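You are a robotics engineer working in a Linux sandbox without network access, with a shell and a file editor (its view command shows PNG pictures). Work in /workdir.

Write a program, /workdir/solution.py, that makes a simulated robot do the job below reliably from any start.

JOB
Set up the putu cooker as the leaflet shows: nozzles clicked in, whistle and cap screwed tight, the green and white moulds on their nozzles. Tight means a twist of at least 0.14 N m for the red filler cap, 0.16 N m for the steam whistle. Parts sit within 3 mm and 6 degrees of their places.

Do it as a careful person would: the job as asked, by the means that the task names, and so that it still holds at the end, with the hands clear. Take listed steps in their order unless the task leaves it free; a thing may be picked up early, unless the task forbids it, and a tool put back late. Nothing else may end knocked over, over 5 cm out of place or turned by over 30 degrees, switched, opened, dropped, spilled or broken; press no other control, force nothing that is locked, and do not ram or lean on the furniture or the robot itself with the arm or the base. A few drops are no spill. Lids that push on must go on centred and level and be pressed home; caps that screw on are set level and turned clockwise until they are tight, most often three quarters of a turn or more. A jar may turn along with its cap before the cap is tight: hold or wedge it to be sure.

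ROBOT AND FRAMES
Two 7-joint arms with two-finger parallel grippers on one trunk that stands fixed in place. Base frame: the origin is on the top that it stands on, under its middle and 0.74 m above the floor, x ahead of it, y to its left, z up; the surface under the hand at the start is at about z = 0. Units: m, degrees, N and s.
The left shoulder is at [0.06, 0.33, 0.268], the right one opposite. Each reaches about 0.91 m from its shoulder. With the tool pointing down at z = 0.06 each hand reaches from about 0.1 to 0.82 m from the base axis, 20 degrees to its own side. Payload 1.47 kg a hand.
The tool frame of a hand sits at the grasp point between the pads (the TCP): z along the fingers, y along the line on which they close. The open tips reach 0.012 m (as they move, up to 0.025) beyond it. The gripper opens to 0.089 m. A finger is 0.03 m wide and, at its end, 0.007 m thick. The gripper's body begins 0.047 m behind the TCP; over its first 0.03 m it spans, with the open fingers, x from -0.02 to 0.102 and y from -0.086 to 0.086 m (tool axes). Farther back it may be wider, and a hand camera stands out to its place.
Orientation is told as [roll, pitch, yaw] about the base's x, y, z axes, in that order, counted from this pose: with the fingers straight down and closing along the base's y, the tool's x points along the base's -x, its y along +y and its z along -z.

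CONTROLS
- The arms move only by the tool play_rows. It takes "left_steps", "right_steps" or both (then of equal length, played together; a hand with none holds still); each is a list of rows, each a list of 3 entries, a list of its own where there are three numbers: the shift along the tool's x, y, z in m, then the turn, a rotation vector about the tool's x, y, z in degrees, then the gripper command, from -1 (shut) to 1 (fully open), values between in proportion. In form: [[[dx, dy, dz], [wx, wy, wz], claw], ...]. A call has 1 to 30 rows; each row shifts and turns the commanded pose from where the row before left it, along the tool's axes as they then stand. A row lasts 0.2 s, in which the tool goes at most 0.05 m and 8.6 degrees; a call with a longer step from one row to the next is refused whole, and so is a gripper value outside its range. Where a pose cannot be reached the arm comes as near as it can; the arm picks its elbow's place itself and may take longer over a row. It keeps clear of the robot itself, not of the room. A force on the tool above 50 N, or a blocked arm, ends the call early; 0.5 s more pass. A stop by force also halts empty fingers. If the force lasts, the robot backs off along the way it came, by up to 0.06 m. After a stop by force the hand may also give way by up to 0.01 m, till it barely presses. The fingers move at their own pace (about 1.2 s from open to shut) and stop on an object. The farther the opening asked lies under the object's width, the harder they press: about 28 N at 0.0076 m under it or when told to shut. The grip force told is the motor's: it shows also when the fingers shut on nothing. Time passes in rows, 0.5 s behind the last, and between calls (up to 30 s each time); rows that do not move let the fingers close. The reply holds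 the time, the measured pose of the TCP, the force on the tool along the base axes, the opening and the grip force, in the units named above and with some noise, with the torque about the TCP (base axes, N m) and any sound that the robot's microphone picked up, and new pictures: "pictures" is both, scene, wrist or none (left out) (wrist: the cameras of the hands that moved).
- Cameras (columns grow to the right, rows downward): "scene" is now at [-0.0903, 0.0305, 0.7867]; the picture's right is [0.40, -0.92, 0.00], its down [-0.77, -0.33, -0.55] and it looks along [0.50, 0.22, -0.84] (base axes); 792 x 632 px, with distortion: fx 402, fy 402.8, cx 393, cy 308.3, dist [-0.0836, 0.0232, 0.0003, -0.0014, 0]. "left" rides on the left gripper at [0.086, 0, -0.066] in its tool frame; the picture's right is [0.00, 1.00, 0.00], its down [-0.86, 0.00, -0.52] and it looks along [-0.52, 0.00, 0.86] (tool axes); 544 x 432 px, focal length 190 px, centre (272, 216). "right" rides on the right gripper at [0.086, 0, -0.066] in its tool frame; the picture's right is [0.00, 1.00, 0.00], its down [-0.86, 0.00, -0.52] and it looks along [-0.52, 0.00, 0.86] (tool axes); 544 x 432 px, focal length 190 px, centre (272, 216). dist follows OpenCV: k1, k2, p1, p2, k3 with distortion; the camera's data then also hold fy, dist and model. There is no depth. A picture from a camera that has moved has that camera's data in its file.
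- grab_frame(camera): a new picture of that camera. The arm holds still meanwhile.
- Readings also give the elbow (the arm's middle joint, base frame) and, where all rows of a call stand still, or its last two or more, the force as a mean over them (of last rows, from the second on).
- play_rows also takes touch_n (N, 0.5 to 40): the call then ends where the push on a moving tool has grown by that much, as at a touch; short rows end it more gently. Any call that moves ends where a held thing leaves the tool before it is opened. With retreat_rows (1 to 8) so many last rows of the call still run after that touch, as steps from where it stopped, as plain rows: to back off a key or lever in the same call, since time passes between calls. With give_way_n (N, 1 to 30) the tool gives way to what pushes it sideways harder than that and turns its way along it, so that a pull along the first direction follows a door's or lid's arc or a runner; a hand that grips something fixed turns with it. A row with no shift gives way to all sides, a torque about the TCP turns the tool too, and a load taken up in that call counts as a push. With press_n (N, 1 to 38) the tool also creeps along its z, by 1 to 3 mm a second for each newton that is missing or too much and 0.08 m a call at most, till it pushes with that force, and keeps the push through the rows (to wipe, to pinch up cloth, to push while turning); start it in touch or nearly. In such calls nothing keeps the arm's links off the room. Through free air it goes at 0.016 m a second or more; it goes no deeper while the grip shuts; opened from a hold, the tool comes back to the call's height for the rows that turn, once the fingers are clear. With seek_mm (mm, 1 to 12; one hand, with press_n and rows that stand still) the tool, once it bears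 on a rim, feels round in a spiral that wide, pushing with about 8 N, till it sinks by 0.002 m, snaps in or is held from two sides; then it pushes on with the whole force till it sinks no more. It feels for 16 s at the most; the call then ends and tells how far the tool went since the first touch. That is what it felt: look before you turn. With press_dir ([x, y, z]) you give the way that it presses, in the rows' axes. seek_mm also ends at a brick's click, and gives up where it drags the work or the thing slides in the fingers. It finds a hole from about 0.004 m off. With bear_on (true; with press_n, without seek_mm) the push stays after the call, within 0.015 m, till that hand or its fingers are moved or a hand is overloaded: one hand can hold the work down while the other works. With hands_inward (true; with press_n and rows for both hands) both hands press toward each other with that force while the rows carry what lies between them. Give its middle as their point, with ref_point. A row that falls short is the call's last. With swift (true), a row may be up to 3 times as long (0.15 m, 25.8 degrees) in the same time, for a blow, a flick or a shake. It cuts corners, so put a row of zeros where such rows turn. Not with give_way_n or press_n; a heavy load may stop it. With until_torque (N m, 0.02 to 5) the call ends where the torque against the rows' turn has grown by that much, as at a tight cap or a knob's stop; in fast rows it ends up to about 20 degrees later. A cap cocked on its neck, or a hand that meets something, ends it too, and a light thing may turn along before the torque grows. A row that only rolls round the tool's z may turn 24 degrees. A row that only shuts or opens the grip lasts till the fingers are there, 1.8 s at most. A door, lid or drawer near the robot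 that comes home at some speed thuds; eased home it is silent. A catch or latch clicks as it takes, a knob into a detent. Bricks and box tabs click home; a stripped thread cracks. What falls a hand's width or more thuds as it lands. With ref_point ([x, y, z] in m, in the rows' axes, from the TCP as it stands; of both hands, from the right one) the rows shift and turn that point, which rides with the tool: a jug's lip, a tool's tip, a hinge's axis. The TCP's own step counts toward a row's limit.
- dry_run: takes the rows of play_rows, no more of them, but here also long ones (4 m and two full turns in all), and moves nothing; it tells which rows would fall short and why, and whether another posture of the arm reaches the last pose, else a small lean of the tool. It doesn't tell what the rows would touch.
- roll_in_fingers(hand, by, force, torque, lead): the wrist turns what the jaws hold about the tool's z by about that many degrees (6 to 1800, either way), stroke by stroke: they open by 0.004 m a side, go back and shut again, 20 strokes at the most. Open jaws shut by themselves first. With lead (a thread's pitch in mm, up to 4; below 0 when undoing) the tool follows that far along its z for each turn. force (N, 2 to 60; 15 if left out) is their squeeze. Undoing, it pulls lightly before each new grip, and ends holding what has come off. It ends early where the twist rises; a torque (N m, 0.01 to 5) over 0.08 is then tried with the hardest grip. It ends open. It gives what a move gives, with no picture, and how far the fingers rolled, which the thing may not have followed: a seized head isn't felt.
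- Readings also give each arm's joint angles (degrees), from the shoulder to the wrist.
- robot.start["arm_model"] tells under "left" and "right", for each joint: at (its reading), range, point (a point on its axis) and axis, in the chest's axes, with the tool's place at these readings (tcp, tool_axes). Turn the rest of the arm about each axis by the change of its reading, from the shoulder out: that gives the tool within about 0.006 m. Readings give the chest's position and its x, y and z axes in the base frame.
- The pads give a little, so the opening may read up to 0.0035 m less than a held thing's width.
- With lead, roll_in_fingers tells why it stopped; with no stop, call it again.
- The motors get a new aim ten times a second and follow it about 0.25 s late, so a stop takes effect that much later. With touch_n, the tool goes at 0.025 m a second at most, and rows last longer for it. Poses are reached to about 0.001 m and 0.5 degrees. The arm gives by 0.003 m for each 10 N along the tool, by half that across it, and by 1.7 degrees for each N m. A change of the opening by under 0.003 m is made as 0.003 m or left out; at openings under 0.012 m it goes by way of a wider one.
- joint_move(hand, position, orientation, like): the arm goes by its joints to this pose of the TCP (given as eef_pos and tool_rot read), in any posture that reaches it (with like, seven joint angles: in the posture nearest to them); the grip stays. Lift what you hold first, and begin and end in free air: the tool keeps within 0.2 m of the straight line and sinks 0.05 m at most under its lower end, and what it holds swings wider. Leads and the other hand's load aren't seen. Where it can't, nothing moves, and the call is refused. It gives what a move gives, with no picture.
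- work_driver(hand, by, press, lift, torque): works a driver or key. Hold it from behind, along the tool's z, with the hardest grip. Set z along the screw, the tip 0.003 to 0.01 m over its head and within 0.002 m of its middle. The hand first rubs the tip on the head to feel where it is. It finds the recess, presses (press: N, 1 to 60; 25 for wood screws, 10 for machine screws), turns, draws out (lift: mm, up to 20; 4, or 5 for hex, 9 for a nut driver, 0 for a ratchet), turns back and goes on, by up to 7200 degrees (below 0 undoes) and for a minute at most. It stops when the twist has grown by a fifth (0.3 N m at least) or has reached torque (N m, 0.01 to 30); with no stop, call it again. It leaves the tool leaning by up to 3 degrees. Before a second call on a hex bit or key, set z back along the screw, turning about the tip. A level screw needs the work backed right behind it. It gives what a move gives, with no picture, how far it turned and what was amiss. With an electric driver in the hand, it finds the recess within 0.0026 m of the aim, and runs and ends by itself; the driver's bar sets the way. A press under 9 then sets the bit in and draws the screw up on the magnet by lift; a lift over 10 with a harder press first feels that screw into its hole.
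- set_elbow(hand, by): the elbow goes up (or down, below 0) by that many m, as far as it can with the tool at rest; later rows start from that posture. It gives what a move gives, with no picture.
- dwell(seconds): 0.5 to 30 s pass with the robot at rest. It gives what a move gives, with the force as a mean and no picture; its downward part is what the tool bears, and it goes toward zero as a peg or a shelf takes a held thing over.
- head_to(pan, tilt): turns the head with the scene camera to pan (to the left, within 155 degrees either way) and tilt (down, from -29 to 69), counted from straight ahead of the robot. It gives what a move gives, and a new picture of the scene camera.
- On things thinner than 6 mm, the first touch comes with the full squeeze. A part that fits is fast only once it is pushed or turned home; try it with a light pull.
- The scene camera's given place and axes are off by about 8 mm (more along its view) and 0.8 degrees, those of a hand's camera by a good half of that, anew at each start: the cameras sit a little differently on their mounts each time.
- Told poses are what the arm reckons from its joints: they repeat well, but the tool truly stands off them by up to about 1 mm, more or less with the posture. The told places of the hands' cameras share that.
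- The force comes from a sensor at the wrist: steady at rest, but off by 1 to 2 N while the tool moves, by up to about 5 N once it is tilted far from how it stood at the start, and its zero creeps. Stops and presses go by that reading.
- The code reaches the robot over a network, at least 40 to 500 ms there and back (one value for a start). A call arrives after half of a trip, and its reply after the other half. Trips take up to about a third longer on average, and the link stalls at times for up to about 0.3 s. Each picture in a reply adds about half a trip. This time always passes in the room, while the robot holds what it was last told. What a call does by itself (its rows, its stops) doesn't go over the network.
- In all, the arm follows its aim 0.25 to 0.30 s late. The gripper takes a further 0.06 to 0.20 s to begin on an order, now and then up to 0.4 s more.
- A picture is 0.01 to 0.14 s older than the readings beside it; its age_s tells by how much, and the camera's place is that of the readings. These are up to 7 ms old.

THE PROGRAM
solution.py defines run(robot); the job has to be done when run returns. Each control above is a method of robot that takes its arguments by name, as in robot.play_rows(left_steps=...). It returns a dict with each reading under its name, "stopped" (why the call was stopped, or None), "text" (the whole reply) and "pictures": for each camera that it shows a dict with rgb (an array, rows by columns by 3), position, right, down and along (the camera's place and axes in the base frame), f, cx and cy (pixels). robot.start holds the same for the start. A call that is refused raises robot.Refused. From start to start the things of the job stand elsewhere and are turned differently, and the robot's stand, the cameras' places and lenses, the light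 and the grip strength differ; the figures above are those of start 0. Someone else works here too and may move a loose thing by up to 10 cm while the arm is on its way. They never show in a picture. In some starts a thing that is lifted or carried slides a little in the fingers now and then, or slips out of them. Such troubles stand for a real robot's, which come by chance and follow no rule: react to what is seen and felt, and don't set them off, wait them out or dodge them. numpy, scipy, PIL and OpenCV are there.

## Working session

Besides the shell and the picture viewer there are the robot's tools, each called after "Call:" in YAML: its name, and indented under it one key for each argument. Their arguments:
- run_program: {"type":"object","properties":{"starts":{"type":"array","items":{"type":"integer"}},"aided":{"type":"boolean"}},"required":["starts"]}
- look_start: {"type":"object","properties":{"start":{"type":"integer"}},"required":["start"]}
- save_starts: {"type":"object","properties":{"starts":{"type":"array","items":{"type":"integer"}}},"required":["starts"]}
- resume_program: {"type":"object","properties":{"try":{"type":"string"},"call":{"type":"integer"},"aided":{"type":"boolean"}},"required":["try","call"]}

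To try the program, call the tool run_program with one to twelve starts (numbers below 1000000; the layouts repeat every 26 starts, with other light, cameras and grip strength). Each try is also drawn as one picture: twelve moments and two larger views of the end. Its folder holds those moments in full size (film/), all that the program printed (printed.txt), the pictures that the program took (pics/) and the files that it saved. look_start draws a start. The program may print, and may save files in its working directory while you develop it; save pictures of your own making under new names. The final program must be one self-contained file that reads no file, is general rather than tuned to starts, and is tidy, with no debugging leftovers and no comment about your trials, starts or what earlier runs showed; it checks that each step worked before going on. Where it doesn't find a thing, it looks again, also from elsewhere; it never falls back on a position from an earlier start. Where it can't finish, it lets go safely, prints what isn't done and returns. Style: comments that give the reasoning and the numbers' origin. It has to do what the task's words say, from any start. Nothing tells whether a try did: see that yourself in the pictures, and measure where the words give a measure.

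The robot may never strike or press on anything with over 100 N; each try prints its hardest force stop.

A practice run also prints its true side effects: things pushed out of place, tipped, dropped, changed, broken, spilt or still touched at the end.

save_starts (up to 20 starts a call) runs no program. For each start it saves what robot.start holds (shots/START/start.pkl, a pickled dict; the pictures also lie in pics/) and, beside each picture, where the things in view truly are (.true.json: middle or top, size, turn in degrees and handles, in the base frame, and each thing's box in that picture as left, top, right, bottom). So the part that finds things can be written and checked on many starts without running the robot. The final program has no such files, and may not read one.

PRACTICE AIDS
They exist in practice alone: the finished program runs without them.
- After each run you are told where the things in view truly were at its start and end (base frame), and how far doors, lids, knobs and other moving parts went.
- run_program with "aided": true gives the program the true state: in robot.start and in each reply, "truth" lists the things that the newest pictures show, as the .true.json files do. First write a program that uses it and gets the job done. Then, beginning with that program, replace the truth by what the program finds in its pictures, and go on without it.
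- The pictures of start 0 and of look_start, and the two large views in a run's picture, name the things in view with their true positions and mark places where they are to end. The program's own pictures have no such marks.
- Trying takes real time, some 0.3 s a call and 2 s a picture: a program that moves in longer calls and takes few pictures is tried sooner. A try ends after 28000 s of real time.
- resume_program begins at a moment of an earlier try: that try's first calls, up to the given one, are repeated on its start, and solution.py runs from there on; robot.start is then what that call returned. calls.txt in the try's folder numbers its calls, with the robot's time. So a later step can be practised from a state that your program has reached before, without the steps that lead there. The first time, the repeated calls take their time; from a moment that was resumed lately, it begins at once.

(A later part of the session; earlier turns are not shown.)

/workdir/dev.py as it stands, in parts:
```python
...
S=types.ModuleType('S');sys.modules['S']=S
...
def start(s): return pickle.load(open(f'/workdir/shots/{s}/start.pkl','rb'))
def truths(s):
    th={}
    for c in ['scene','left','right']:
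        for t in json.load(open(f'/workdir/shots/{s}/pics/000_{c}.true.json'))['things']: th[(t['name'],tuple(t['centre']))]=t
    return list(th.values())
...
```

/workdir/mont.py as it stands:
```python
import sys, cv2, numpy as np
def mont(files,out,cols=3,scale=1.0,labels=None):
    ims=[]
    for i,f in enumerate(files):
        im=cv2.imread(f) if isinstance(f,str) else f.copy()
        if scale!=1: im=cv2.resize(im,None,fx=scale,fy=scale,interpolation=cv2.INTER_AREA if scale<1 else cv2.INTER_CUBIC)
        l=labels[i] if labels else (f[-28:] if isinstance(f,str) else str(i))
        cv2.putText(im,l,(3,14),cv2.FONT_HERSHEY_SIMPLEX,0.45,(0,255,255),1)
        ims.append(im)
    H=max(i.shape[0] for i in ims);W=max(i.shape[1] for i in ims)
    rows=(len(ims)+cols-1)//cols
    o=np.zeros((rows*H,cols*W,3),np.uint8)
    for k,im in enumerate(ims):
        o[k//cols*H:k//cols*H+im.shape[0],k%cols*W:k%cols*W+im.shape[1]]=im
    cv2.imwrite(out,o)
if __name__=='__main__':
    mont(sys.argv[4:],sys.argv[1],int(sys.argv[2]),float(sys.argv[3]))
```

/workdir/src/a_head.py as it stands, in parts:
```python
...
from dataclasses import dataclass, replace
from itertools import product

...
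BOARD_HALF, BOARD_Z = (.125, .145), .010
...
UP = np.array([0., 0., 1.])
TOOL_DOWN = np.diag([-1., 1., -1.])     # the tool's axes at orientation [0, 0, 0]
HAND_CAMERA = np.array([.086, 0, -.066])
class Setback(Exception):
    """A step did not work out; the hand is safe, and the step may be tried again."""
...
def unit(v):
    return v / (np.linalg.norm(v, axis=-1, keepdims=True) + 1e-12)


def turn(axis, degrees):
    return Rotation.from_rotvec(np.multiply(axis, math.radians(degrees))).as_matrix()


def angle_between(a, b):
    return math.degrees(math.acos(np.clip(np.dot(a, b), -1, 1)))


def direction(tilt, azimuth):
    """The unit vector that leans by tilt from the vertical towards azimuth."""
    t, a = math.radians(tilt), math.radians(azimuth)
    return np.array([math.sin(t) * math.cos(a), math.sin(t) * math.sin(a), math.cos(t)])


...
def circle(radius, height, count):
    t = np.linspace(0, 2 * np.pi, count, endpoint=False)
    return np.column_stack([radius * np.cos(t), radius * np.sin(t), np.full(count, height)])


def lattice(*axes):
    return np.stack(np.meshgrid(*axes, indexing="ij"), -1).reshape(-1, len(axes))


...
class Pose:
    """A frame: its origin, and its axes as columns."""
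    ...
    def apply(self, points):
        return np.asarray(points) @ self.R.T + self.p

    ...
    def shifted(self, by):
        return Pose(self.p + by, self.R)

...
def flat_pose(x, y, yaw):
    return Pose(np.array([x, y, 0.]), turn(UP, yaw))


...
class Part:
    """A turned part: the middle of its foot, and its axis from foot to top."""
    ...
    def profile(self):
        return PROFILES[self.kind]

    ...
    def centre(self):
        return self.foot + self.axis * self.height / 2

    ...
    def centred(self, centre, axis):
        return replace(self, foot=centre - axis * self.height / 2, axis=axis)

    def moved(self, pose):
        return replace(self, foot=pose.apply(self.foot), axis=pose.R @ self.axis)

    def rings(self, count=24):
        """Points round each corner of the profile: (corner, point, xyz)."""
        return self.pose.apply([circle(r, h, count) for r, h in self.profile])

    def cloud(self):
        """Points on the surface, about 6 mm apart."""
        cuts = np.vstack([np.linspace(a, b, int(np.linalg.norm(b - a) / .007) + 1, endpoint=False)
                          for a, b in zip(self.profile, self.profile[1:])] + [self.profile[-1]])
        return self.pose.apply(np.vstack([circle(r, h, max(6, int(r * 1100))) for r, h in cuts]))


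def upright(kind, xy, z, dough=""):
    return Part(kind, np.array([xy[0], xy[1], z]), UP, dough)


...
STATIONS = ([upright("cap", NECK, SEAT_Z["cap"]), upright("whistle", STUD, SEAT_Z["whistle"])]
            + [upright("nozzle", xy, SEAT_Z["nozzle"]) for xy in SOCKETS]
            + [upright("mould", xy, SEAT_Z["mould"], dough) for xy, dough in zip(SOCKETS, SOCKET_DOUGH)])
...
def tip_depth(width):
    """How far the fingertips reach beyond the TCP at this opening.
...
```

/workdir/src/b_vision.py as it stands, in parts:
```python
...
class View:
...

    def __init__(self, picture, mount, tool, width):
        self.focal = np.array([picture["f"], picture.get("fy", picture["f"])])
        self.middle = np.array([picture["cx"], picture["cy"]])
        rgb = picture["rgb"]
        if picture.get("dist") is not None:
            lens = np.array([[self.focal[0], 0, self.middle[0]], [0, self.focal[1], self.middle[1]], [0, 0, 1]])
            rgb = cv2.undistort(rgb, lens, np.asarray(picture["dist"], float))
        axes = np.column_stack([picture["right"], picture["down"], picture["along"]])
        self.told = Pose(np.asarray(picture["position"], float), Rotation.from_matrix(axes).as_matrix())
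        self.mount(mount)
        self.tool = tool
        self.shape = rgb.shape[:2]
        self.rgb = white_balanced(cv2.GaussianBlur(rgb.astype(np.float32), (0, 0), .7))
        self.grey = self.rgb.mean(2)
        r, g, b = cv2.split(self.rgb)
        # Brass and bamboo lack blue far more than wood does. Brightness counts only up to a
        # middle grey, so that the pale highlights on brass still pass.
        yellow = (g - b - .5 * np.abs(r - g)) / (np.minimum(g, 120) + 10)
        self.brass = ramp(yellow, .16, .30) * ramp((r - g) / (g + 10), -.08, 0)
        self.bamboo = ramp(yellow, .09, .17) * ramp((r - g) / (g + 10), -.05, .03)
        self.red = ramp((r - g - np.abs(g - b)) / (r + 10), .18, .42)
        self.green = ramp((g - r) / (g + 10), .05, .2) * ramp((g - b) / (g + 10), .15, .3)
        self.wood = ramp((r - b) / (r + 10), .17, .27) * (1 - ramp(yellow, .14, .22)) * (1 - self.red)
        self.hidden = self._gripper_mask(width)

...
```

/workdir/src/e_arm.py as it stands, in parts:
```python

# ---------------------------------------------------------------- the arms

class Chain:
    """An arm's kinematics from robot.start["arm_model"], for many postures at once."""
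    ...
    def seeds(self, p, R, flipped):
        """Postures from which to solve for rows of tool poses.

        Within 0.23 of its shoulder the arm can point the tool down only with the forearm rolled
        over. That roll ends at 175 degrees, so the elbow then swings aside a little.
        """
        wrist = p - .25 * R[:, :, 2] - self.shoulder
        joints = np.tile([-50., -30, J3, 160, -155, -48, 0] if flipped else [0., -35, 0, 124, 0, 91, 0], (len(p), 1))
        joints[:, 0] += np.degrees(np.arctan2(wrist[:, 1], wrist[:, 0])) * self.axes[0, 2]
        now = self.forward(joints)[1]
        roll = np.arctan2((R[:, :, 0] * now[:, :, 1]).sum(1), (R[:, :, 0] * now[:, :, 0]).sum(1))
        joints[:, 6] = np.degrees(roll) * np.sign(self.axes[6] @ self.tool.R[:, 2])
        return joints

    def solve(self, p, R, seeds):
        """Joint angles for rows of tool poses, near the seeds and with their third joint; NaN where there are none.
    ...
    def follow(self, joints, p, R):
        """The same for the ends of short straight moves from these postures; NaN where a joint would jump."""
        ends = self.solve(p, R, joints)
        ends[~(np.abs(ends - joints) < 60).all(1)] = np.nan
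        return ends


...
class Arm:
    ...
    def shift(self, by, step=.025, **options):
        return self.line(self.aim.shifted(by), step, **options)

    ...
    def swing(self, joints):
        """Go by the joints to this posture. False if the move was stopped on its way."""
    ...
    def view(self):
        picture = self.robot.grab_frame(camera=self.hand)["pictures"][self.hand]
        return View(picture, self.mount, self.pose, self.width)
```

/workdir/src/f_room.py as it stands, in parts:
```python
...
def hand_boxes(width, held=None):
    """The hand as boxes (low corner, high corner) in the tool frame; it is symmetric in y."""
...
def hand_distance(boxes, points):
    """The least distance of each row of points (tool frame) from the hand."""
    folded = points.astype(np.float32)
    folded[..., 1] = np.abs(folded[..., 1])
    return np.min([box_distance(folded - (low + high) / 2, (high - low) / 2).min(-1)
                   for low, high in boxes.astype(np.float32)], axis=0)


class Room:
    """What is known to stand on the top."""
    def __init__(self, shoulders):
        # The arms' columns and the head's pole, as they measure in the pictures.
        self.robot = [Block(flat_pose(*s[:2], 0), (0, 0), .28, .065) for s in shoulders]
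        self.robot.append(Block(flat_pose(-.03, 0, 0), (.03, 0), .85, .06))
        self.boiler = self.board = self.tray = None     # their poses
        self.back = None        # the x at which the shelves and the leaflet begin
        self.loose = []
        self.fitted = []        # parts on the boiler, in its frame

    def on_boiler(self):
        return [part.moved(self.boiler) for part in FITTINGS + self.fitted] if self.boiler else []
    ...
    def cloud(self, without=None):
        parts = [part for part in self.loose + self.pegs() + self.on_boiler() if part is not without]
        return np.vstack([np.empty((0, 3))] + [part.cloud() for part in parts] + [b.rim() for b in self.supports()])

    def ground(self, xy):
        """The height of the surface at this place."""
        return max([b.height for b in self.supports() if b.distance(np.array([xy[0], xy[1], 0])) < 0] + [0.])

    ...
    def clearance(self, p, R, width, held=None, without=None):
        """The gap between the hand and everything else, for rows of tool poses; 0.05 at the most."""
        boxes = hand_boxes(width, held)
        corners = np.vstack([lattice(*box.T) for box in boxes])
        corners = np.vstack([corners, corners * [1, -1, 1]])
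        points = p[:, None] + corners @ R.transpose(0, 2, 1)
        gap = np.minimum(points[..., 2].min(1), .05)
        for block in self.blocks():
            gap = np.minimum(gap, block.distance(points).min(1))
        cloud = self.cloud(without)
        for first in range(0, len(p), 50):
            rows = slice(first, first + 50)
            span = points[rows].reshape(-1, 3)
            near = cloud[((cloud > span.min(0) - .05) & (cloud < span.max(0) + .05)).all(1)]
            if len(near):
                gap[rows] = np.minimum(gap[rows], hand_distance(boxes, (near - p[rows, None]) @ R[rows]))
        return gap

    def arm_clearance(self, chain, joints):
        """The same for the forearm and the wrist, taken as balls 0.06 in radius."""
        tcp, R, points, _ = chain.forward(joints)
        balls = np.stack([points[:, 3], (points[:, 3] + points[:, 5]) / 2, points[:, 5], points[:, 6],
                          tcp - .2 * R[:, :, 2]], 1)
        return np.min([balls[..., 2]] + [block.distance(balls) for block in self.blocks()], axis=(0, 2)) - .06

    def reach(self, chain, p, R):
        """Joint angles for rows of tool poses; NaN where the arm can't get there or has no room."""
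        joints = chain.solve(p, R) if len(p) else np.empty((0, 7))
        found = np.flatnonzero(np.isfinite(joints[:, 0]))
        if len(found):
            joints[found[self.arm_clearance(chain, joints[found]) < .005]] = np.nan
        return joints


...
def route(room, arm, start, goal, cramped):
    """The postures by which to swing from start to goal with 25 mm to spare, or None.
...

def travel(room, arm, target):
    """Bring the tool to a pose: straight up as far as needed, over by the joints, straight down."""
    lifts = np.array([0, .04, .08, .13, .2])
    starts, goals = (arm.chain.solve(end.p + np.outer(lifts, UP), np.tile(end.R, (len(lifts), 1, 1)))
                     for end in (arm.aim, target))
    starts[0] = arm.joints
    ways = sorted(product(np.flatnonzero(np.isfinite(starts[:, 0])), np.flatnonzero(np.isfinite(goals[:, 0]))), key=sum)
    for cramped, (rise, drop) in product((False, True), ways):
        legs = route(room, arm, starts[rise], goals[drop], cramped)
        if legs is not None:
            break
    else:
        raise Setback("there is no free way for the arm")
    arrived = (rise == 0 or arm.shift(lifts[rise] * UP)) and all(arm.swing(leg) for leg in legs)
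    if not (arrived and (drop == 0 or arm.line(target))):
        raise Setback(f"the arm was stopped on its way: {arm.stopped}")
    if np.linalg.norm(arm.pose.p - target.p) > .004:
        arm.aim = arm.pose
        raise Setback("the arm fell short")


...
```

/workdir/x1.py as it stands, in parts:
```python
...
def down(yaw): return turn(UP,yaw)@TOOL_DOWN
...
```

```bash
cd /workdir && ls runs && grep -l "press8" runs/*/printed.txt | tail -1 | xargs cat | cut -c1-230 | head -70
```

```text
003_start0
004_start0
005_start0
006_start0
007_start0
008_start0
009_start1
009_start8
010_start1
010_start8
011_start10
011_start14
011_start2
011_start3
011_start5
011_start7
011_start8
park 3.4 [ 0.2324 -0.6297  0.2876] [  0.   -0.1 120. ] F [-0.2 -0.3 -0.2] T [0.04, -0.02, 0.01] w 0.0888  [] []
  truth nozzle [([0.405, 0.365, 0.029], 83.0, 0, [0.01, 0.047])]
  truth nozzle [([0.405, 0.365, 0.029], 83.0, 0, [0.01, 0.047])]
  truth nozzle [([0.405, 0.365, 0.029], 83.0, 0, [0.01, 0.047])]
shut 22.1 [0.4045 0.365  0.0516] [  0.1  -0.1 -90.1] F [ 0.  -0.1  2. ] T [0.01, 0.05, 0.01] w 0.0228  [] []
above 27.6 [0.341  0.1509 0.1462] [  0.1   0.  -90.1] F [ 0.1  0.  -0.4] T [-0.01, 0.01, 0.0] w 0.0228  [] []
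  truth nozzle [([0.341, 0.151, 0.123], 83.0, 0, [0.104, 0.141])]
touch 29.1 [0.3415 0.1502 0.1391] [  0.1  -0.1 -90.1] F [ 0.6 -0.4 -0.1] T [-0.05, 0.03, 0.0] w 0.0228 STOP [] []
  truth nozzle [([0.341, 0.151, 0.116], 83.0, 0, [0.097, 0.134])]
press8 31.3 [0.3416 0.1504 0.1373] [  0.1  -0.1 -90.1] F [ 0.3 -1.2  0.8] T [-0.02, 0.02, 0.0] w 0.0228 STOP [] []
  truth nozzle [([0.341, 0.151, 0.114], 83.0, 0, [0.096, 0.133])]
press15 34.3 [0.3415 0.1502 0.1342] [  0.1  -0.1 -90.1] F [ 0.  -0.6  1. ] T [-0.02, 0.02, -0.01] w 0.0228 STOP [] []
  truth nozzle [([0.341, 0.151, 0.111], 83.0, 0, [0.092, 0.13])]
press22 37.3 [0.3415 0.15   0.1332] [  0.1  -0.1 -90.1] F [-0.1 -0.6  1.1] T [-0.01, 0.05, 0.0] w 0.0228 STOP [] []
  truth nozzle [([0.341, 0.151, 0.11], 83.0, 0, [0.091, 0.129])]
press30 40.9 [0.3406 0.1508 0.1288] [  0.   -0.1 -90.1] F [ 2.8 -1.7 -7.7] T [-0.08, -0.12, -0.02] w 0.0228 STOP ['heard: snap'] ['heard']
  truth nozzle [([0.341, 0.151, 0.106], 83.0, 0, [0.087, 0.124])]
press37 45.4 [0.3407 0.1507 0.1287] [  0.    0.1 -90.1] F [0.2 0.  0.7] T [-0.02, 0.01, 0.0] w 0.0228 STOP [] []
  truth nozzle [([0.341, 0.151, 0.106], 83.0, 0, [0.087, 0.124])]
pull 46.9 [0.3407 0.1507 0.1287] [  0.    0.1 -90.1] F [0.  0.1 0.1] T [-0.01, 0.0, 0.0] w 0.0228 STOP [] []
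  truth nozzle [([0.341, 0.151, 0.106], 83.0, 0, [0.087, 0.124])]
  truth boiler [([0.381, 0.15, 0.052], 88.0, 0, [0.0, 0.103])]
  truth nozzle [([0.341, 0.151, 0.106], 83.0, 0, [0.087, 0.124])]
  truth whistle [([0.168, 0.555, 0.011], -46.0, 96, [-0.01, 0.031])]
  truth whistle [([0.168, 0.555, 0.011], -46.0, 96, [-0.01, 0.031])]
Part(kind='whistle', foot=array([0.1519, 0.5302, 0.0154]), axis=array([ 0.5278,  0.8396, -0.1288]), dough='') [0.1678 0.5554 0.0116] 97.39779120617106 0.7788128038802171
ground 0.0004883374880529732
[0.167  0.5542 0.0324] [   0.      -32.3978 -122.1532]
down 69.0 [0.1669 0.5542 0.0323] [   0.1  -32.2 -122.4] F [0.5 0.1 0.3] T [0.01, 0.06, -0.04] w 0.0316  [] []
shut 70.2 [0.167  0.5541 0.0322] [   0.1  -32.2 -122.4] F [0.5 0.4 0.3] T [0.0, 0.07, -0.04] w 0.0248  [] []
Part(kind='whistle', foot=array([-0.015 ,  0.    ,  0.0292]), axis=array([ 0.9078, -0.0035, -0.4195]), dough='')
  truth whistle [([0.168, 0.556, 0.171], -46.0, 96, [0.15, 0.192])]
Part(kind='whistle', foot=array([-0.0135,  0.0008,  0.033 ]), axis=array([ 0.8673, -0.0187, -0.4975]), dough='')
[0.3389 0.2428 0.1338] [-0.4833 65.1968 89.4676]
above 77.9 [0.3382 0.2429 0.1331] [-0.1 65.2 90. ] F [ 0.7  0.6 -0.9] T [-0.04, 0.06, -0.09] w 0.0248  [] []
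  truth whistle [([0.338, 0.222, 0.137], -112.0, 1, [0.107, 0.167])]
touch 79.4 [0.339  0.2432 0.1287] [-0.1 65.1 90.1] F [ 0.8  1.2 -0.6] T [-0.04, 0.06, -0.12] w 0.0248 STOP [] []
  truth whistle [([0.339, 0.223, 0.133], -112.0, 1, [0.102, 0.163])]
[0.3391 0.223  0.1028]
touch 81.0 [0.3388 0.2437 0.1281] [ 0.  65.2 90.1] F [ 0.9  0.7 -1.1] T [-0.05, 0.07, -0.12] w 0.0248 STOP [] []
  truth whistle [([0.339, 0.223, 0.132], -112.0, 1, [0.102, 0.162])]
  truth whistle [([0.338, 0.223, 0.125], -113.0, 0, [0.095, 0.155])]
  truth whistle [([0.338, 0.223, 0.125], -113.0, 0, [0.095, 0.155])]
  truth whistle [([0.346, 0.229, 0.125], -113.0, 0, [0.095, 0.155])]
down 97.8 [0.3387 0.2228 0.1265] [ -0.1   0.  -89.9] F [ 0.3 -0.2  0.3] T [0.02, 0.05, 0.0] w 0.0452  [] []
roll30 103.8 [0.3392 0.2231 0.1288] [   0.    0. -120.] F [0.2 0.  0.1] T [0.01, 0.03, 0.01] w 0.0384  ['fingers rolled: 30.0', 'strokes: 1'] []
  truth whistle [([0.341, 0.229, 0.125], -142.0, 0, [0.095, 0.155])]
  truth boiler [([0.382, 0.155, 0.052], 87.0, 0, [0.0, 0.103])]
roll100 112.1 [0.3363 0.2324 0.129 ] [ -0.1   0.1 140. ] F [-0.1 -0.2  0.2] T [0.02, -0.02, 0.0] w 0.0384  ['fingers rolled: 100.0', 'strokes: 2'] []
  truth whistle [([0.341, 0.229, 0.124], 118.0, 0, [0.094, 0.154])]
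  truth boiler [([0.382, 0.155, 0.052], 87.0, 0, [0.0, 0.103])]
roll200 131.2 [0.3408 0.2288 0.1281] [ -0.3   0.3 119.8] F [0.  0.  0.4] T [0.0, 0.0, -0.01] w 0.0384  ['fingers rolled: 200.0', 'strokes: 3'] []
  truth whistle [([0.341, 0.229, 0.124], -82.0, 0, [0.094, 0.154])]
  truth boiler [([0.382, 0.155, 0.052], 87.0, 0, [0.0, 0.103])]
roll720 184.0 [0.3408 0.2291 0.1261] [ -0.8   0.4 118.9] F [-0.1  0.2  0.2] T [-0.03, -0.01, 0.0] w 0.0384  ['fingers rolled: 720.0', 'strokes: 6'] []
  truth whistle [([0.341, 0.229, 0.121], -84.0, 0, [0.091, 0.151])]
  truth boiler [([0.382, 0.155, 0.052], 87.0, 0, [0.0, 0.103])]
  truth green [([0.341, 0.151, 0.168], -86.0, 1, [0.131, 0.206])]
touch 204.2 [0.341  0.1508 0.1879] [-0.1 -0.3 90.1] F [-0.1  0.4 -0.8] T [-0.05, -0.01, -0.02] w 0.036 STOP [] []
  truth green [([0.341, 0.151, 0.158], -86.0, 1, [0.12, 0.195])]
press6 208.7 [0.3416 0.1519 0.1715] [-0.1 -0.2 90.1] F [0.9 3.2 1.2] T [0.13, -0.08, -0.01] w 0.036  [] []
  truth green [([0.341, 0.153, 0.142], -86.0, 6, [0.103, 0.18])]
press12 211.6 [0.3414 0.1537 0.1703] [-0.1 -0.1 90.2] F [-0.5  1.   0.1] T [-0.03, -0.02, -0.01] w 0.036 STOP [] []
  truth green [([0.341, 0.154, 0.141], -86.0, 3, [0.103, 0.178])]
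press20 215.5 [0.3412 0.1554 0.1696] [-0.2 -0.4 90.2] F [ 0.6  2.5 -0.6] T [0.04, -0.04, -0.01] w 0.036 STOP [] []
  truth green [([0.341, 0.156, 0.14], -85.0, 0, [0.103, 0.177])]
pull 216.7 [0.3413 0.155  0.1696] [-0.1 -0.5 90.2] F [ 0.1  3.5 -0.5] T [0.09, -0.07, -0.01] w 0.036 STOP [] []
  truth green [([0.341, 0.155, 0.14], -85.0, 0, [0.103, 0.177])]
  truth green [([0.341, 0.155, 0.14], -85.0, 0, [0.103, 0.177])]
```

```bash
cd /workdir && sed -i 's/\[-50., -30, J3, 160, -155, -48, 0\]/[-48., -28, 33, 159, -158, -46, 0]/' src/e_arm.py && python3 - <<'EOF'
def sub(f,a,b,n=1):
    s=open(f).read();assert s.count(a)>=1,(f,a);open(f,'w').write(s.replace(a,b) if n==0 else s.replace(a,b,n))
def block(f,start,end,new):
    s=open(f).read();i=s.index(start);j=s.index(end,i) if end else len(s);open(f,'w').write(s[:i]+new+s[j:])
A='src/a_head.py';F='src/f_room.py';B='src/b_vision.py'
sub(A,'from itertools import product','from functools import lru_cache\nfrom itertools import product')
block(A,'    def cloud(self):','def upright','''    def cloud(self, spacing=.006):
        """Points on the surface."""
        cuts = np.vstack([np.linspace(a, b, int(np.linalg.norm(b - a) / spacing) + 1, endpoint=False)
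                          for a, b in zip(self.profile, self.profile[1:])] + [self.profile[-1]])
        return self.pose.apply(np.vstack([circle(r, h, max(6, int(6.6 * r / spacing))) for r, h in cuts]))

    def same(self, other):
        """Whether the other is this part, measured another time."""
        return other is not None and other.kind == self.kind and np.linalg.norm(other.centre - self.centre) < .012


''')
sub(A,'''    def moved(self, pose):''','''    def at_height(self, z):
        return replace(self, foot=np.append(self.foot[:2], z))

    def moved(self, pose):''')
sub(F,'if part is not without]','if not part.same(without)]')
sub(F,'if part is not without\n','if not part.same(without)\n')
block(F,'        cloud = self.cloud(without)','    def arm_clearance','''        cloud, free = self.cloud(without), np.flatnonzero(gap > 0)
        for first in range(0, len(free), 40):
            rows = free[first:first + 40]
            span = points[rows].reshape(-1, 3)
            near = cloud[((cloud > span.min(0) - .03) & (cloud < span.max(0) + .03)).all(1)]
            if len(near):
                gap[rows] = np.minimum(gap[rows], hand_distance(boxes, (near - p[rows, None]) @ R[rows]))
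        return gap

''')
sub(F,'0.05 at the most."""','0.03 at the most."""');sub(F,'points[..., 2].min(1), .05)','points[..., 2].min(1), .03)')
block(F,'    def reach(self','# ------','''    def reach(self, chain, p, R, flipped, ways=()):
        """Joint angles for rows of tool poses, from which the tool can also go straight by each of the ways.

        NaN where the arm can't do that or has no room.
        """
        joints = chain.solve(p, R, chain.seeds(p, R, flipped))
        for ends in [joints] + [chain.follow(joints, p + way, R) for way in ways]:
            found = np.isfinite(ends[:, 0])
            if found.any():
                found[found] = self.arm_clearance(chain, ends[found]) > .005
            joints[~found] = np.nan
        return joints


''')
block(F,'def travel(',None,'''def travel(room, arm, joints):
    """Bring the arm to a posture: straight up as far as needed, over by the joints, straight down."""
    def risen(posture):
        pose, postures = arm.chain.pose(posture), [posture]
        for lift in lifts[1:]:
            postures.append(arm.chain.follow(postures[-1], pose.shifted(lift * UP).p[None], pose.R)[0])
        return [posture for posture in postures if np.isfinite(posture[0])]

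    lifts, target = [0, .04, .08, .13, .2], arm.chain.pose(joints)
    starts, goals = risen(arm.joints), risen(joints)
    ways = sorted(product(range(len(starts)), range(len(goals))), key=sum)
    for cramped, (rise, drop) in product((False, True), ways):
        legs = route(room, arm, starts[rise], goals[drop], cramped)
        if legs is not None:
            break
    else:
        raise Setback("there is no free way for the arm")
    arrived = (rise == 0 or arm.shift(lifts[rise] * UP)) and all(arm.swing(leg) for leg in legs)
    if not (arrived and (drop == 0 or arm.line(target))):
        raise Setback(f"the arm was stopped on its way: {arm.stopped}")
    if np.linalg.norm(arm.pose.p - target.p) > .004:
        arm.aim = arm.pose
        raise Setback("the arm fell short")


def park(room, arm):
    """Turn an arm out to its own side, with the tool 0.44 out and 0.37 high.

    Its upper arm then stands upright, out of the other's way.
    """
    rest = np.array([math.copysign(100, arm.chain.shoulder[1]) * arm.chain.axes[0, 2], -7, 0, 104, 0, 83, 0])
    if np.abs(arm.joints - rest).max() > 3:
        travel(room, arm, rest)


def outlooks(room, arm, point, distance, count, slant=22):
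    """Postures in which the hand camera sees a point, from sides as different as can be.

    The ray to the point leans by slant from the tool's z; at 22 it passes above the fingers. The
    tool points down if it can; it leans for a point close to the shoulder or far from it.
    """
    outward = unit((point - arm.chain.shoulder) * [1, 1, 0])
    choices = lattice(np.arange(0, 360, 15), [0, 15, 30, -15, -30], [1, 1.25, 1.6])
    R = np.array([turn(np.cross(UP, outward), lean) @ turn(UP, yaw) @ TOOL_DOWN for yaw, lean, _ in choices])
    rays = R @ direction(slant, 180)
    p = point - rays * distance * choices[:, 2:] - R @ HAND_CAMERA
    joints = room.reach(arm.chain, p, R, flipped=False)
    cost = np.abs(choices[:, 1]) / 40 + choices[:, 2] - 1 + np.abs(joints[:, 6]) / 3000
    cost[~(room.clearance(p, R, arm.width, arm.held) > .029) | np.isnan(cost) | (rays[:, 2] > -.55)] = np.inf
    chosen = []
    while len(chosen) < count and np.isfinite(cost).any():
        chosen.append(cost.argmin())
        cost = cost + 2 * np.exp(-np.linalg.norm(R[:, :, 0] - R[chosen[-1], :, 0], axis=1) / .7)
        cost[chosen[-1]] = np.inf
    return sorted(joints[chosen], key=lambda posture: posture[6] * (1 if arm.joints[6] < 0 else -1))


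def look(room, arm, point, distance, count, slant=22):
    """Views of a point from up to count sides."""
    views = []
    for posture in outlooks(room, arm, point, distance, count, slant):
        try:
            travel(room, arm, posture)
        except Setback:
            continue
        views.append(arm.view())
    return views
''')
block(B,'    def __init__(self, picture, mount','        axes = np.column_stack([picture','''    def __init__(self, picture, mount, tool, width):
        self.focal = np.array([picture["f"], picture.get("fy", picture["f"])])
        self.middle = np.array([picture["cx"], picture["cy"]])
        rgb = picture["rgb"]
''')
EOF
cat > src/h_plan.py <<'EOF'


# ---------------------------------------------------------------- planning a grasp

# The straight stretches that the pads may hold: (from this height, to this, the width that the
# fingers read there, whether the part can be fitted when held so).
HOLDS = {"cap": [(0, .0163, .0368, True)],
         "whistle": [(0, .0134, .0252, True), (.020, .040, .0150, True)],
         "nozzle": [(.016, .028, .0228, True), (.0135, .0153, .0396, False)],
         "mould": [(.040, .0706, .0360, True)]}
# The tilts in which a part may be let go on a flat place: it then stays, or falls into its nearest rest.
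RELAY_TILTS = {"cap": (0, 20, 90), "whistle": (95,), "nozzle": (35, 50), "mould": (0, 90)}
SPARE = .012        # the fingers come open by this much more than the part's width
RUN_UP = .075       # the straight way along the tool's z to a grasp: longer than the whistle


@dataclass(frozen=True, eq=False)
class Grip:
    """A way to hold a part: where it is in the tool frame, between pads that close across its axis."""
    held: Part
    width: float
    fits: bool
    cost: float = 0.


@dataclass(frozen=True, eq=False)
class Stance:
    """A pose of the tool at work, and the posture for it."""
    cost: float
    pose: Pose
    joints: np.ndarray


@lru_cache(maxsize=None)
def grips_for(kind):
    """The grips at each pitch between tool and part: the firmest one, and the shallowest ones.

    The line of contact has to lie well inside the pads, and the rest of the part outside the hand.
    """
    grips = []
    for (low, high, width, fits), pitch in product(HOLDS[kind], range(-180, 180, 15)):
        axis, length, tip = direction(180 - pitch, 0), high - low, tip_depth(width)
        cloud = Part(kind, -axis * (low + high) / 2, axis).cloud(.003)
        line = np.outer(np.linspace(-.5, .5, 21) * length, axis)
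        found = {}
        for depth, side in product((.001, .0025, .004, .006, .008, .011, .014), (0, -.005, .005, -.010, .010)):
            middle = np.array([side, 0, tip - depth])
            inset = np.minimum(.015 - np.abs(line[:, 0] + side), depth - line[:, 2])
            share = np.mean(inset > .002)
            if inset.max() < .0039 or share * length < min(.005, .9 * length):
                continue
            if hand_distance(hand_boxes(width + .004), cloud + middle) < .001:
                continue
            cost = 1 - share + max(0, 1 - inset.max() / .008) + abs(side) / .03
            grip = Grip(Part(kind, middle - axis * (low + high) / 2, axis), width, fits, cost)
            found.setdefault(side, grip)
            found["firmest"] = min(found.get("firmest", grip), grip, key=lambda grip: grip.cost)
        grips += list(dict.fromkeys(found[key] for key in ("firmest", -.010, 0, .010) if key in found))
    return grips


def poses_round(held, part, rolls):
    """The tool poses in which the held part is where part is, rolled about its axis from level jaws."""
    def frame(axis, jaws):
        jaws = unit(jaws - axis * (jaws @ axis))
        return np.column_stack([np.cross(jaws, axis), jaws, axis])

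    level = np.cross(UP, part.axis) if 1 < part.tilt < 179 else np.array([0., 1, 0])
    R = (Rotation.from_rotvec(np.outer(np.radians(rolls), part.axis)).as_matrix()
         @ frame(part.axis, level) @ frame(held.axis, np.array([0., 1, 0])).T)
    return part.foot - R @ held.foot, R


def aligned(tool, held, part):
    """The pose, turned as little as can be from the tool's, in which the held part is where part is."""
    axis = tool.R @ held.axis
    R = turn(unit(np.cross(axis, part.axis)), angle_between(axis, part.axis)) @ tool.R
    return Pose(part.foot - R @ held.foot, R)


def rate(room, arm, p, R, width, part, taking):
    """Costs and postures for rows of tool poses at work on a part; the cost is infinite where it can't be.

    The hand has to leave upwards, and to come along its z if it is taking the part. It is
    cheaper the less it leans and the more room it has. 1.5 mm covers what the fits may be off.
    """
    lean = np.degrees(np.arccos(np.clip(-R[:, 2, 2], -1, 1)))
    cost, joints = np.where(lean < 88, (lean / 40) ** 2, np.inf), np.full((len(p), 7), np.nan)
    ways = [np.tile(.06 * UP, (len(p), 1))] + [-RUN_UP * R[:, :, 2]] * taking
    for way in [0 * p] + ways:
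        rows = np.flatnonzero(np.isfinite(cost))
        if len(rows):
            gap = room.clearance((p + way)[rows], R[rows], width + SPARE, without=part)
            cost[rows] += np.where(gap > .0015, 3 * np.exp(-np.maximum(gap, 0) / .003), np.inf)
    for flipped in (False, True):
        rows = np.flatnonzero(np.isfinite(cost) & np.isnan(joints[:, 0]))
        if len(rows):
            joints[rows] = room.reach(arm.chain, p[rows], R[rows], flipped, [way[rows] for way in ways])
            cost[rows] += flipped
    cost[np.isnan(joints[:, 0])] = np.inf
    return cost, joints


def best_stances(room, arm, grips, parts, taking, rolls=np.arange(0, 360, 15), extra=lambda p, R: 0):
    """For each grip, the cheapest stance in which the held part is where one of these parts is."""
    stances = {}
    for width in {grip.width for grip in grips}:
        group = [grip for grip in grips if grip.width == width]
        p, R = map(np.concatenate, zip(*(poses_round(grip.held, part, rolls) for grip in group for part in parts)))
        cost, joints = rate(room, arm, p, R, width, parts[0], taking)
        # A second try should not repeat the first.
        cost = cost + extra(p, R) + room.doubt * room.dice.random(len(cost))
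        for grip, rows in zip(group, np.arange(len(p)).reshape(len(group), -1)):
            best = rows[cost[rows].argmin()]
            if np.isfinite(cost[best]):
                stances[grip] = Stance(cost[best], Pose(p[best], R[best]), joints[best])
    return stances


def fitting_stances(room, arm, grips, station):
    """Stances at a station. The camera should look in over the lid, so that it sees the lid's marks."""
    part = station.moved(room.boiler)
    inward = unit((room.boiler.p - part.foot) * [1, 1, 0])
    return best_stances(room, arm, [grip for grip in grips if grip.fits], [part], False,
                        extra=lambda p, R: .3 * (1 + R[:, :, 0] @ inward))


def free_spots(room, arm, part):
    """Flat places near a part, on the board if may be, with 55 mm free all round and easy to reach."""
    xs, ys = np.arange(room.back - .43, room.back - .12, .02), room.boiler.p[1] + np.arange(-.42, .42, .02)
    spots = np.array([[x, y, room.ground((x, y))] for x, y in product(xs, ys)])
    free = np.linalg.norm(spots[:, None, :2] - room.cloud(part)[::2, :2], axis=2).min(1)
    radius = np.linalg.norm((spots - arm.chain.shoulder)[:, :2], axis=1)
    cost = np.linalg.norm(spots - part.foot, axis=1) + np.abs(radius - .4) + .1 * (spots[:, 2] != BOARD_Z)
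    cost[(free < .055) | ~np.isin(spots[:, 2], (0, BOARD_Z)) | (radius < .27)] = np.inf
    chosen = []
    while len(chosen) < 3 and np.isfinite(cost).any():
        chosen.append(spots[cost.argmin()])
        cost[np.linalg.norm(spots - chosen[-1], axis=1) < .1] = np.inf
    return chosen


def relay_stances(room, arm, grips, part):
    """Stances that put a part down in a free place, and the more upright the better."""
    stances, spots = {}, free_spots(room, arm, part)
    for tilt in RELAY_TILTS[part.kind] if spots else ():
        poses = [replace(part, axis=direction(tilt, azimuth)) for azimuth in range(0, 360, 30)]
        poses = [pose.centred(spot, pose.axis) for spot in spots for pose in poses]
        poses = [pose.at_height(pose.foot[2] + pose.centre[2] - pose.rings()[..., 2].min()) for pose in poses]
        rolls = np.array([0, 180] if tilt else range(0, 360, 30))
        for grip, stance in best_stances(room, arm, grips, poses if tilt else poses[::12], False, rolls).items():
            stance = replace(stance, cost=stance.cost + tilt / 15)
            stances[grip] = min(stances.get(grip, stance), stance, key=lambda stance: stance.cost)
    return stances


def plan_pick(room, arm, part, station):
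    """The grip and the stance in which to take a part: for fitting it if there is one, else for a relay."""
    picks = best_stances(room, arm, grips_for(part.kind), [part], True)
    places = fitting_stances(room, arm, list(picks), station) or relay_stances(room, arm, list(picks), part)
    if not places:
        raise Setback(f"there is no way to take the {part.name}")
    grip = min(places, key=lambda grip: grip.cost + picks[grip].cost + places[grip].cost)
    return grip, picks[grip]
EOF
python3 - <<'EOF'
s=open('/workdir/src/f_room.py').read()
s=s.replace("""        self.fitted = []        # parts on the boiler, in its frame
""","""        self.fitted = []        # parts on the boiler, in its frame
        self.doubt, self.dice = 0., np.random.default_rng(0)    # to vary the plans after a setback
""")
open('/workdir/src/f_room.py','w').write(s)
EOF
cat > t14.py <<'EOF'
from dev import *
KIND={'steam nozzle':'nozzle','steam whistle':'whistle','red filler cap':'cap'}
def pitch(g): return round(np.degrees(np.arctan2(g.held.axis[0],-g.held.axis[2])))
class FA:
    def __init__(s,st,h): s.chain=S.Chain(st,h);s.hand=h
def rest(kind,xy,tilt,az,z):
    p=S.Part(kind,np.zeros(3),S.UP).centred(np.r_[xy,0.],S.direction(tilt,az));return p.at_height(p.foot[2]+z-p.rings()[...,2].min())
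def mkroom(s):
    st=start(s);T=truths(s);arms=[FA(st,h) for h in ('left','right')];room=S.Room([a.chain.shoulder for a in arms])
    g=lambda n:[S.flat_pose(*t['centre'][:2],t['yaw']) for t in T if t['name']==n]
    room.boiler=g('putu boiler')[0];room.board=(g('nozzle board') or [None])[0];room.back=.55 if s!=8 else .40
    return room,arms,T
if __name__=='__main__':
  for k in S.HOLDS:
    t=time.time();G=S.grips_for(k);print(k,len(G),round(time.time()-t,1),sorted({(g.width,pitch(g)) for g in G}).__len__(),[ (w,min(pitch(g) for g in G if g.width==w),max(pitch(g) for g in G if g.width==w)) for w in {g.width for g in G}])
  rng=np.random.default_rng(1)
  for s in [int(a) for a in sys.argv[1:]] or range(16):
    room,arms,T=mkroom(s);out=[];t0=time.time()
    for t in T:
        k=KIND.get(t['name'])
        if k:
            p=S.Part(k,np.zeros(3),S.UP).centred(np.array(t['centre']),S.direction(t['tilt'],rng.uniform(0,360)));low=min(q[2]-room.ground(q) for q in p.rings().reshape(-1,3));room.loose.append(p.at_height(p.foot[2]-low))
    for stn in S.STATIONS[:6]:
        c=[p for p in room.loose if p.kind==stn.kind]
        if not c: continue
        p=c[0];a=arms[0]
        try:
            g,sta=S.plan_pick(room,a,p,stn);pl=S.fitting_stances(room,a,[g],stn)
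            out.append(f"{p.kind[:3]} t{p.tilt:.0f} r{np.linalg.norm((p.centre-a.chain.shoulder)[:2]):.2f} w{g.width*1e3:.0f} p{pitch(g)} c{sta.cost:.1f}{'F' if abs(sta.joints[4])>120 else ''}/"+(f"{pl[g].cost:.1f}{'F' if abs(pl[g].joints[4])>120 else ''}" if pl else 'RELAY'))
        except S.Setback as e: out.append(f'{p.kind} t{p.tilt:.0f} NONE')
        room.loose.remove(p);room.fitted.append(stn)
    print(s,round(time.time()-t0),' | '.join(out))
EOF
python3 t14.py
```

```text
cap 96 0.2 24 [(0.0368, -180, 165)]
whistle 150 0.5 41 [(0.0252, -180, 165), (0.015, -120, 120)]
nozzle 119 0.5 36 [(0.0228, -90, 90), (0.0396, -180, 165)]
mould 96 0.4 24 [(0.036, -180, 165)]
0 4 cap t0 r0.28 w37 p0 c0.2/0.1 | whi t97 r0.24 w15 p60 c1.8/2.4 | noz t0 r0.35 w23 p0 c0.0/0.1 | noz t0 r0.44 w23 p0 c0.0/0.2 | noz t0 r0.20 w23 p-15 c0.1/0.2 | noz t0 r0.34 w23 p0 c0.0/0.1
1 3 cap t0 r0.33 w37 p0 c0.2/0.1 | whi t83 r0.34 w15 p60 c1.3/2.4F | noz t35 r0.26 w23 p-15 c0.4/0.2 | noz t0 r0.43 w23 p-15 c0.1/0.3 | noz t0 r0.23 w23 p0 c0.0/0.1 | noz t35 r0.29 w23 p15 c0.5/0.2
2 3 cap t30 r0.44 w37 p15 c0.2/0.5 | whi t99 r0.40 w25 p-90 c0.2/RELAY | noz t0 r0.28 w23 p0 c0.0/0.1 | noz t0 r0.18 w23 p15 c0.2/0.3 | noz t0 r0.16 w23 p-15 c0.1/0.2
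3 3 cap t0 r0.40 w37 p0 c0.2/0.1 | whi t111 r0.43 w15 p-75 c1.2/3.8 | noz t0 r0.23 w23 p0 c0.0/0.1 | noz t35 r0.25 w23 p15 c0.3/0.3 | noz t0 r0.37 w23 p0 c0.0/0.1 | noz t0 r0.31 w23 p0 c0.0/0.1
4 4 cap t0 r0.27 w37 p0 c0.2/0.1 | whi t83 r0.13 w15 p60 c1.3/2.4F | noz t0 r0.43 w23 p0 c0.0/0.1 | noz t0 r0.38 w23 p0 c0.0/0.1 | noz t0 r0.40 w23 p0 c0.0/0.1 | noz t123 r0.32 w40 p90 c1.0/RELAY
5 4 cap t0 r0.40 w37 p0 c0.2/0.1 | whi t104 r0.12 w25 p-105 c1.7F/RELAY | noz t0 r0.23 w23 p0 c0.1/0.1 | noz t0 r0.31 w23 p0 c0.0/0.2 | noz t0 r0.38 w23 p0 c0.0/0.1 | noz t0 r0.32 w23 p0 c0.0/0.1
6 4 cap t0 r0.36 w37 p0 c0.2/0.1 | whi t97 r0.43 w15 p-45 c2.4F/1.4 | noz t0 r0.39 w23 p0 c0.0/0.1 | noz t0 r0.26 w23 p0 c0.0/0.2 | noz t0 r0.26 w23 p0 c0.2/0.1 | noz t0 r0.40 w23 p0 c0.0/0.1
7 5 cap t0 r0.39 w37 p0 c0.2/0.1 | whi t97 r0.38 w25 p90 c0.2/RELAY | noz t0 r0.24 w23 p0 c0.0/0.1 | noz t0 r0.19 w23 p15 c0.1/0.3 | noz t0 r0.16 w23 p-15 c0.4/0.2 | noz t0 r0.31 w23 p0 c0.0/0.1
8 3 cap t0 r0.33 w37 p15 c0.4/0.5 | whi t96 r0.40 w15 p60 c2.5/2.4 | noz t0 r0.60 w23 p-15 c0.3/0.2 | noz t0 r0.41 w23 p0 c0.2/0.2 | noz t0 r0.58 w23 p0 c0.2/0.1 | noz t35 r0.47 w23 p15 c0.4/0.2
9 3 cap t0 r0.22 w37 p15 c0.5/0.5 | whi t106 r0.17 w15 p-45 c2.5/1.4 | noz t0 r0.38 w23 p0 c0.0/0.1 | noz t0 r0.43 w23 p0 c0.2/0.1 | noz t0 r0.44 w23 p0 c0.0/0.1 | noz t0 r0.13 w23 p-15 c1.2F/0.2
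10 4 cap t0 r0.18 w37 p-15 c0.4/0.3 | whi t97 r0.15 w15 p-45 c2.3/1.5 | noz t0 r0.39 w23 p0 c0.0/0.1 | noz t0 r0.33 w23 p0 c0.0/0.1 | noz t0 r0.30 w23 p0 c0.0/0.1 | noz t0 r0.38 w23 p0 c0.0/0.1
11 4 cap t0 r0.38 w37 p0 c0.2/0.1 | whi t97 r0.38 w25 p-90 c0.2/RELAY | noz t0 r0.36 w23 p0 c0.0/0.1 | noz t0 r0.29 w23 p0 c0.0/0.1 | noz t0 r0.26 w23 p0 c0.0/0.1 | noz t0 r0.17 w23 p-15 c0.1/0.2
12 3 cap t32 r0.44 w37 p-45 c0.5/1.7 | whi t96 r0.32 w15 p-75 c1.2/3.9 | noz t0 r0.37 w23 p0 c0.0/0.1 | noz t0 r0.31 w23 p0 c0.0/0.2 | noz t35 r0.24 w23 p30 c0.3/0.7 | noz t0 r0.15 w23 p0 c1.2F/0.1
13 3 cap t0 r0.28 w37 p0 c0.2/0.1 | whi t97 r0.18 w15 p-45 c2.3/1.4 | noz t0 r0.44 w23 p-15 c0.3/0.2 | noz t0 r0.28 w23 p0 c0.2/0.2 | noz t0 r0.33 w23 p0 c0.0/0.1 | noz t0 r0.12 w23 p-30 c0.6/0.7
14 3 cap t0 r0.41 w37 p0 c0.2/0.1 | whi t98 r0.29 w15 p-45 c2.3/1.4 | noz t0 r0.25 w23 p0 c0.0/0.2 | noz t0 r0.23 w23 p0 c0.0/0.1 | noz t0 r0.16 w23 p-15 c0.1/0.3 | noz t0 r0.45 w23 p0 c0.0/0.1
15 3 cap t0 r0.43 w37 p0 c0.2/0.1 | whi t97 r0.37 w15 p-45 c2.3/1.4 | noz t0 r0.37 w23 p0 c0.0/0.2 | noz t0 r0.27 w23 p0 c0.0/0.2 | noz t0 r0.15 w23 p-15 c0.4/0.2 | noz t0 r0.43 w23 p-15 c0.4/0.2
```

```bash
cd /workdir && ls src
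sed -i 's/range(-180, 180, 15)):/range(-180, 180, 10)):/' src/h_plan.py
cat > t15.py <<'EOF'
from t14 import *
for s in range(16):
    room,arms,T=mkroom(s);room.fitted=S.STATIONS[:1]
    room.loose=[S.upright('mould',t['centre'],.005) for t in T if 'bamboo' in t['name']]
    G=[g for g in S.grips_for('whistle') if 45<pitch(g)<95]
    pl=S.fitting_stances(room,arms[0],G,S.STATIONS[1]);o={}
    for g,st in pl.items():
        k=(round(g.width*1e3),pitch(g));o[k]=min(o.get(k,(99,)),(round(st.cost,1),'F' if abs(st.joints[4])>120 else ''))
    print(s,round(room.boiler.yaw),' '.join(f'{k[0]}/{k[1]}:{v[0]}{v[1]}' for k,v in sorted(o.items())))
# picks of a flat-lying whistle at mid range
room,arms,T=mkroom(0)
for az in (0,90,180,270):
    p=rest('whistle',(.3,.55),95.5,az,.01);G=[g for g in S.grips_for('whistle') if 45<pitch(g)<95]
    pk=S.best_stances(room,arms[0],G,[p],True);o={}
    for g,st in pk.items():
        k=(round(g.width*1e3),pitch(g));o[k]=min(o.get(k,(99,)),(round(st.cost,1),round(g.cost,1)))
    print(az,' '.join(f'{k[0]}/{k[1]}:{v}' for k,v in sorted(o.items())))
EOF
python3 t15.py
```

```text
a_head.py
b_vision.py
c_boiler.py
e_arm.py
f_room.py
g_survey.py
h_plan.py
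0 88 15/50:1.7 15/60:2.4 15/70:3.3 15/80:4.3 25/50:2.0 25/60:2.8 25/70:3.8 25/80:4.9
1 -91 15/50:1.7F 15/60:2.4F 15/70:3.3F 15/80:4.3 25/50:2.0F 25/60:2.8 25/70:3.8F 25/80:4.9
2 -93 15/50:1.7F 15/60:2.4F 15/70:3.3F 15/80:4.3 25/50:2.0F 25/60:2.8 25/70:3.8 25/80:4.9
3 -93 15/50:1.7 15/60:2.4F 15/70:3.3F 15/80:4.3 25/50:2.0 25/60:2.8 25/70:3.8 25/80:4.9
4 -93 15/50:1.7 15/60:2.4F 15/70:3.3F 15/80:4.3 25/50:2.0F 25/60:2.8 25/70:3.8 25/80:4.9
5 -22 15/50:1.7 15/60:2.4 15/70:3.3 15/80:4.3F 25/50:2.0 25/60:2.8 25/70:3.8F 25/80:4.8
6 -88 15/50:1.7 15/60:2.4F 15/70:3.3F 15/80:4.3 25/50:2.0F 25/60:2.8 25/70:3.8 25/80:4.9
7 -85 15/50:1.7 15/60:2.4 15/70:3.3F 15/80:4.3 25/50:2.0F 25/60:2.8 25/70:3.8 25/80:4.9
8 -88 15/50:1.7 15/60:2.4 15/70:3.3 15/80:4.3 25/50:2.0 25/60:2.8 25/70:3.8 25/80:4.9
9 -90 15/50:1.7 15/60:2.4F 15/70:3.3F 15/80:4.3 25/50:2.0F 25/60:2.8 25/70:3.8 25/80:4.9
10 177 15/50:1.7 15/60:2.4 15/70:3.3 15/80:4.3F 25/50:2.0 25/60:2.8 25/70:3.8 25/80:4.9
11 -93 15/50:1.7 15/60:2.4F 15/70:3.3F 15/80:4.3 25/50:2.0F 25/60:2.8 25/70:3.8 25/80:4.9
12 -90 15/50:1.7F 15/60:2.4F 15/70:3.3F 15/80:4.3 25/50:2.0F 25/60:2.8 25/70:3.8F 25/80:4.9
13 -89 15/50:1.7F 15/60:2.4F 15/70:3.3F 15/80:4.3F 25/50:2.0F 25/60:2.8 25/70:3.8F 25/80:4.9
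14 -169 15/50:1.7 15/60:2.4 15/70:3.3 15/80:4.3 25/50:2.0 25/60:2.8 25/70:3.9 25/80:4.8
15 -160 15/50:1.7 15/60:2.4 15/70:3.3 15/80:4.3 25/50:2.0 25/60:2.8 25/70:3.9 25/80:4.8
0 15/60:(np.float64(2.3), np.float64(0.8)) 15/70:(np.float64(1.2), np.float64(1.1)) 15/80:(np.float64(0.8), np.float64(0.9)) 15/90:(np.float64(0.6), np.float64(0.5)) 25/60:(np.float64(1.0), np.float64(1.3)) 25/70:(np.float64(0.9), np.float64(0.8)) 25/80:(np.float64(0.9), np.float64(0.4)) 25/90:(np.float64(0.3), np.float64(1.1))
90 15/60:(np.float64(2.3), np.float64(0.8)) 15/70:(np.float64(1.2), np.float64(1.1)) 15/80:(np.float64(0.7), np.float64(0.9)) 15/90:(np.float64(0.4), np.float64(0.5)) 25/60:(np.float64(2.1), np.float64(1.1)) 25/80:(np.float64(1.9), np.float64(1.1)) 25/90:(np.float64(1.6), np.float64(1.1))
180 15/60:(np.float64(2.3), np.float64(0.8)) 15/70:(np.float64(1.2), np.float64(1.1)) 15/80:(np.float64(0.7), np.float64(0.9)) 15/90:(np.float64(0.6), np.float64(0.5)) 25/80:(np.float64(1.9), np.float64(1.1)) 25/90:(np.float64(1.4), np.float64(1.1))
270 15/70:(np.float64(1.2), np.float64(1.1)) 15/80:(np.float64(0.7), np.float64(0.9)) 15/90:(np.float64(0.4), np.float64(0.5)) 25/60:(np.float64(1.0), np.float64(1.3)) 25/70:(np.float64(0.6), np.float64(1.2)) 25/80:(np.float64(0.3), np.float64(1.1)) 25/90:(np.float64(0.1), np.float64(1.1))
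```

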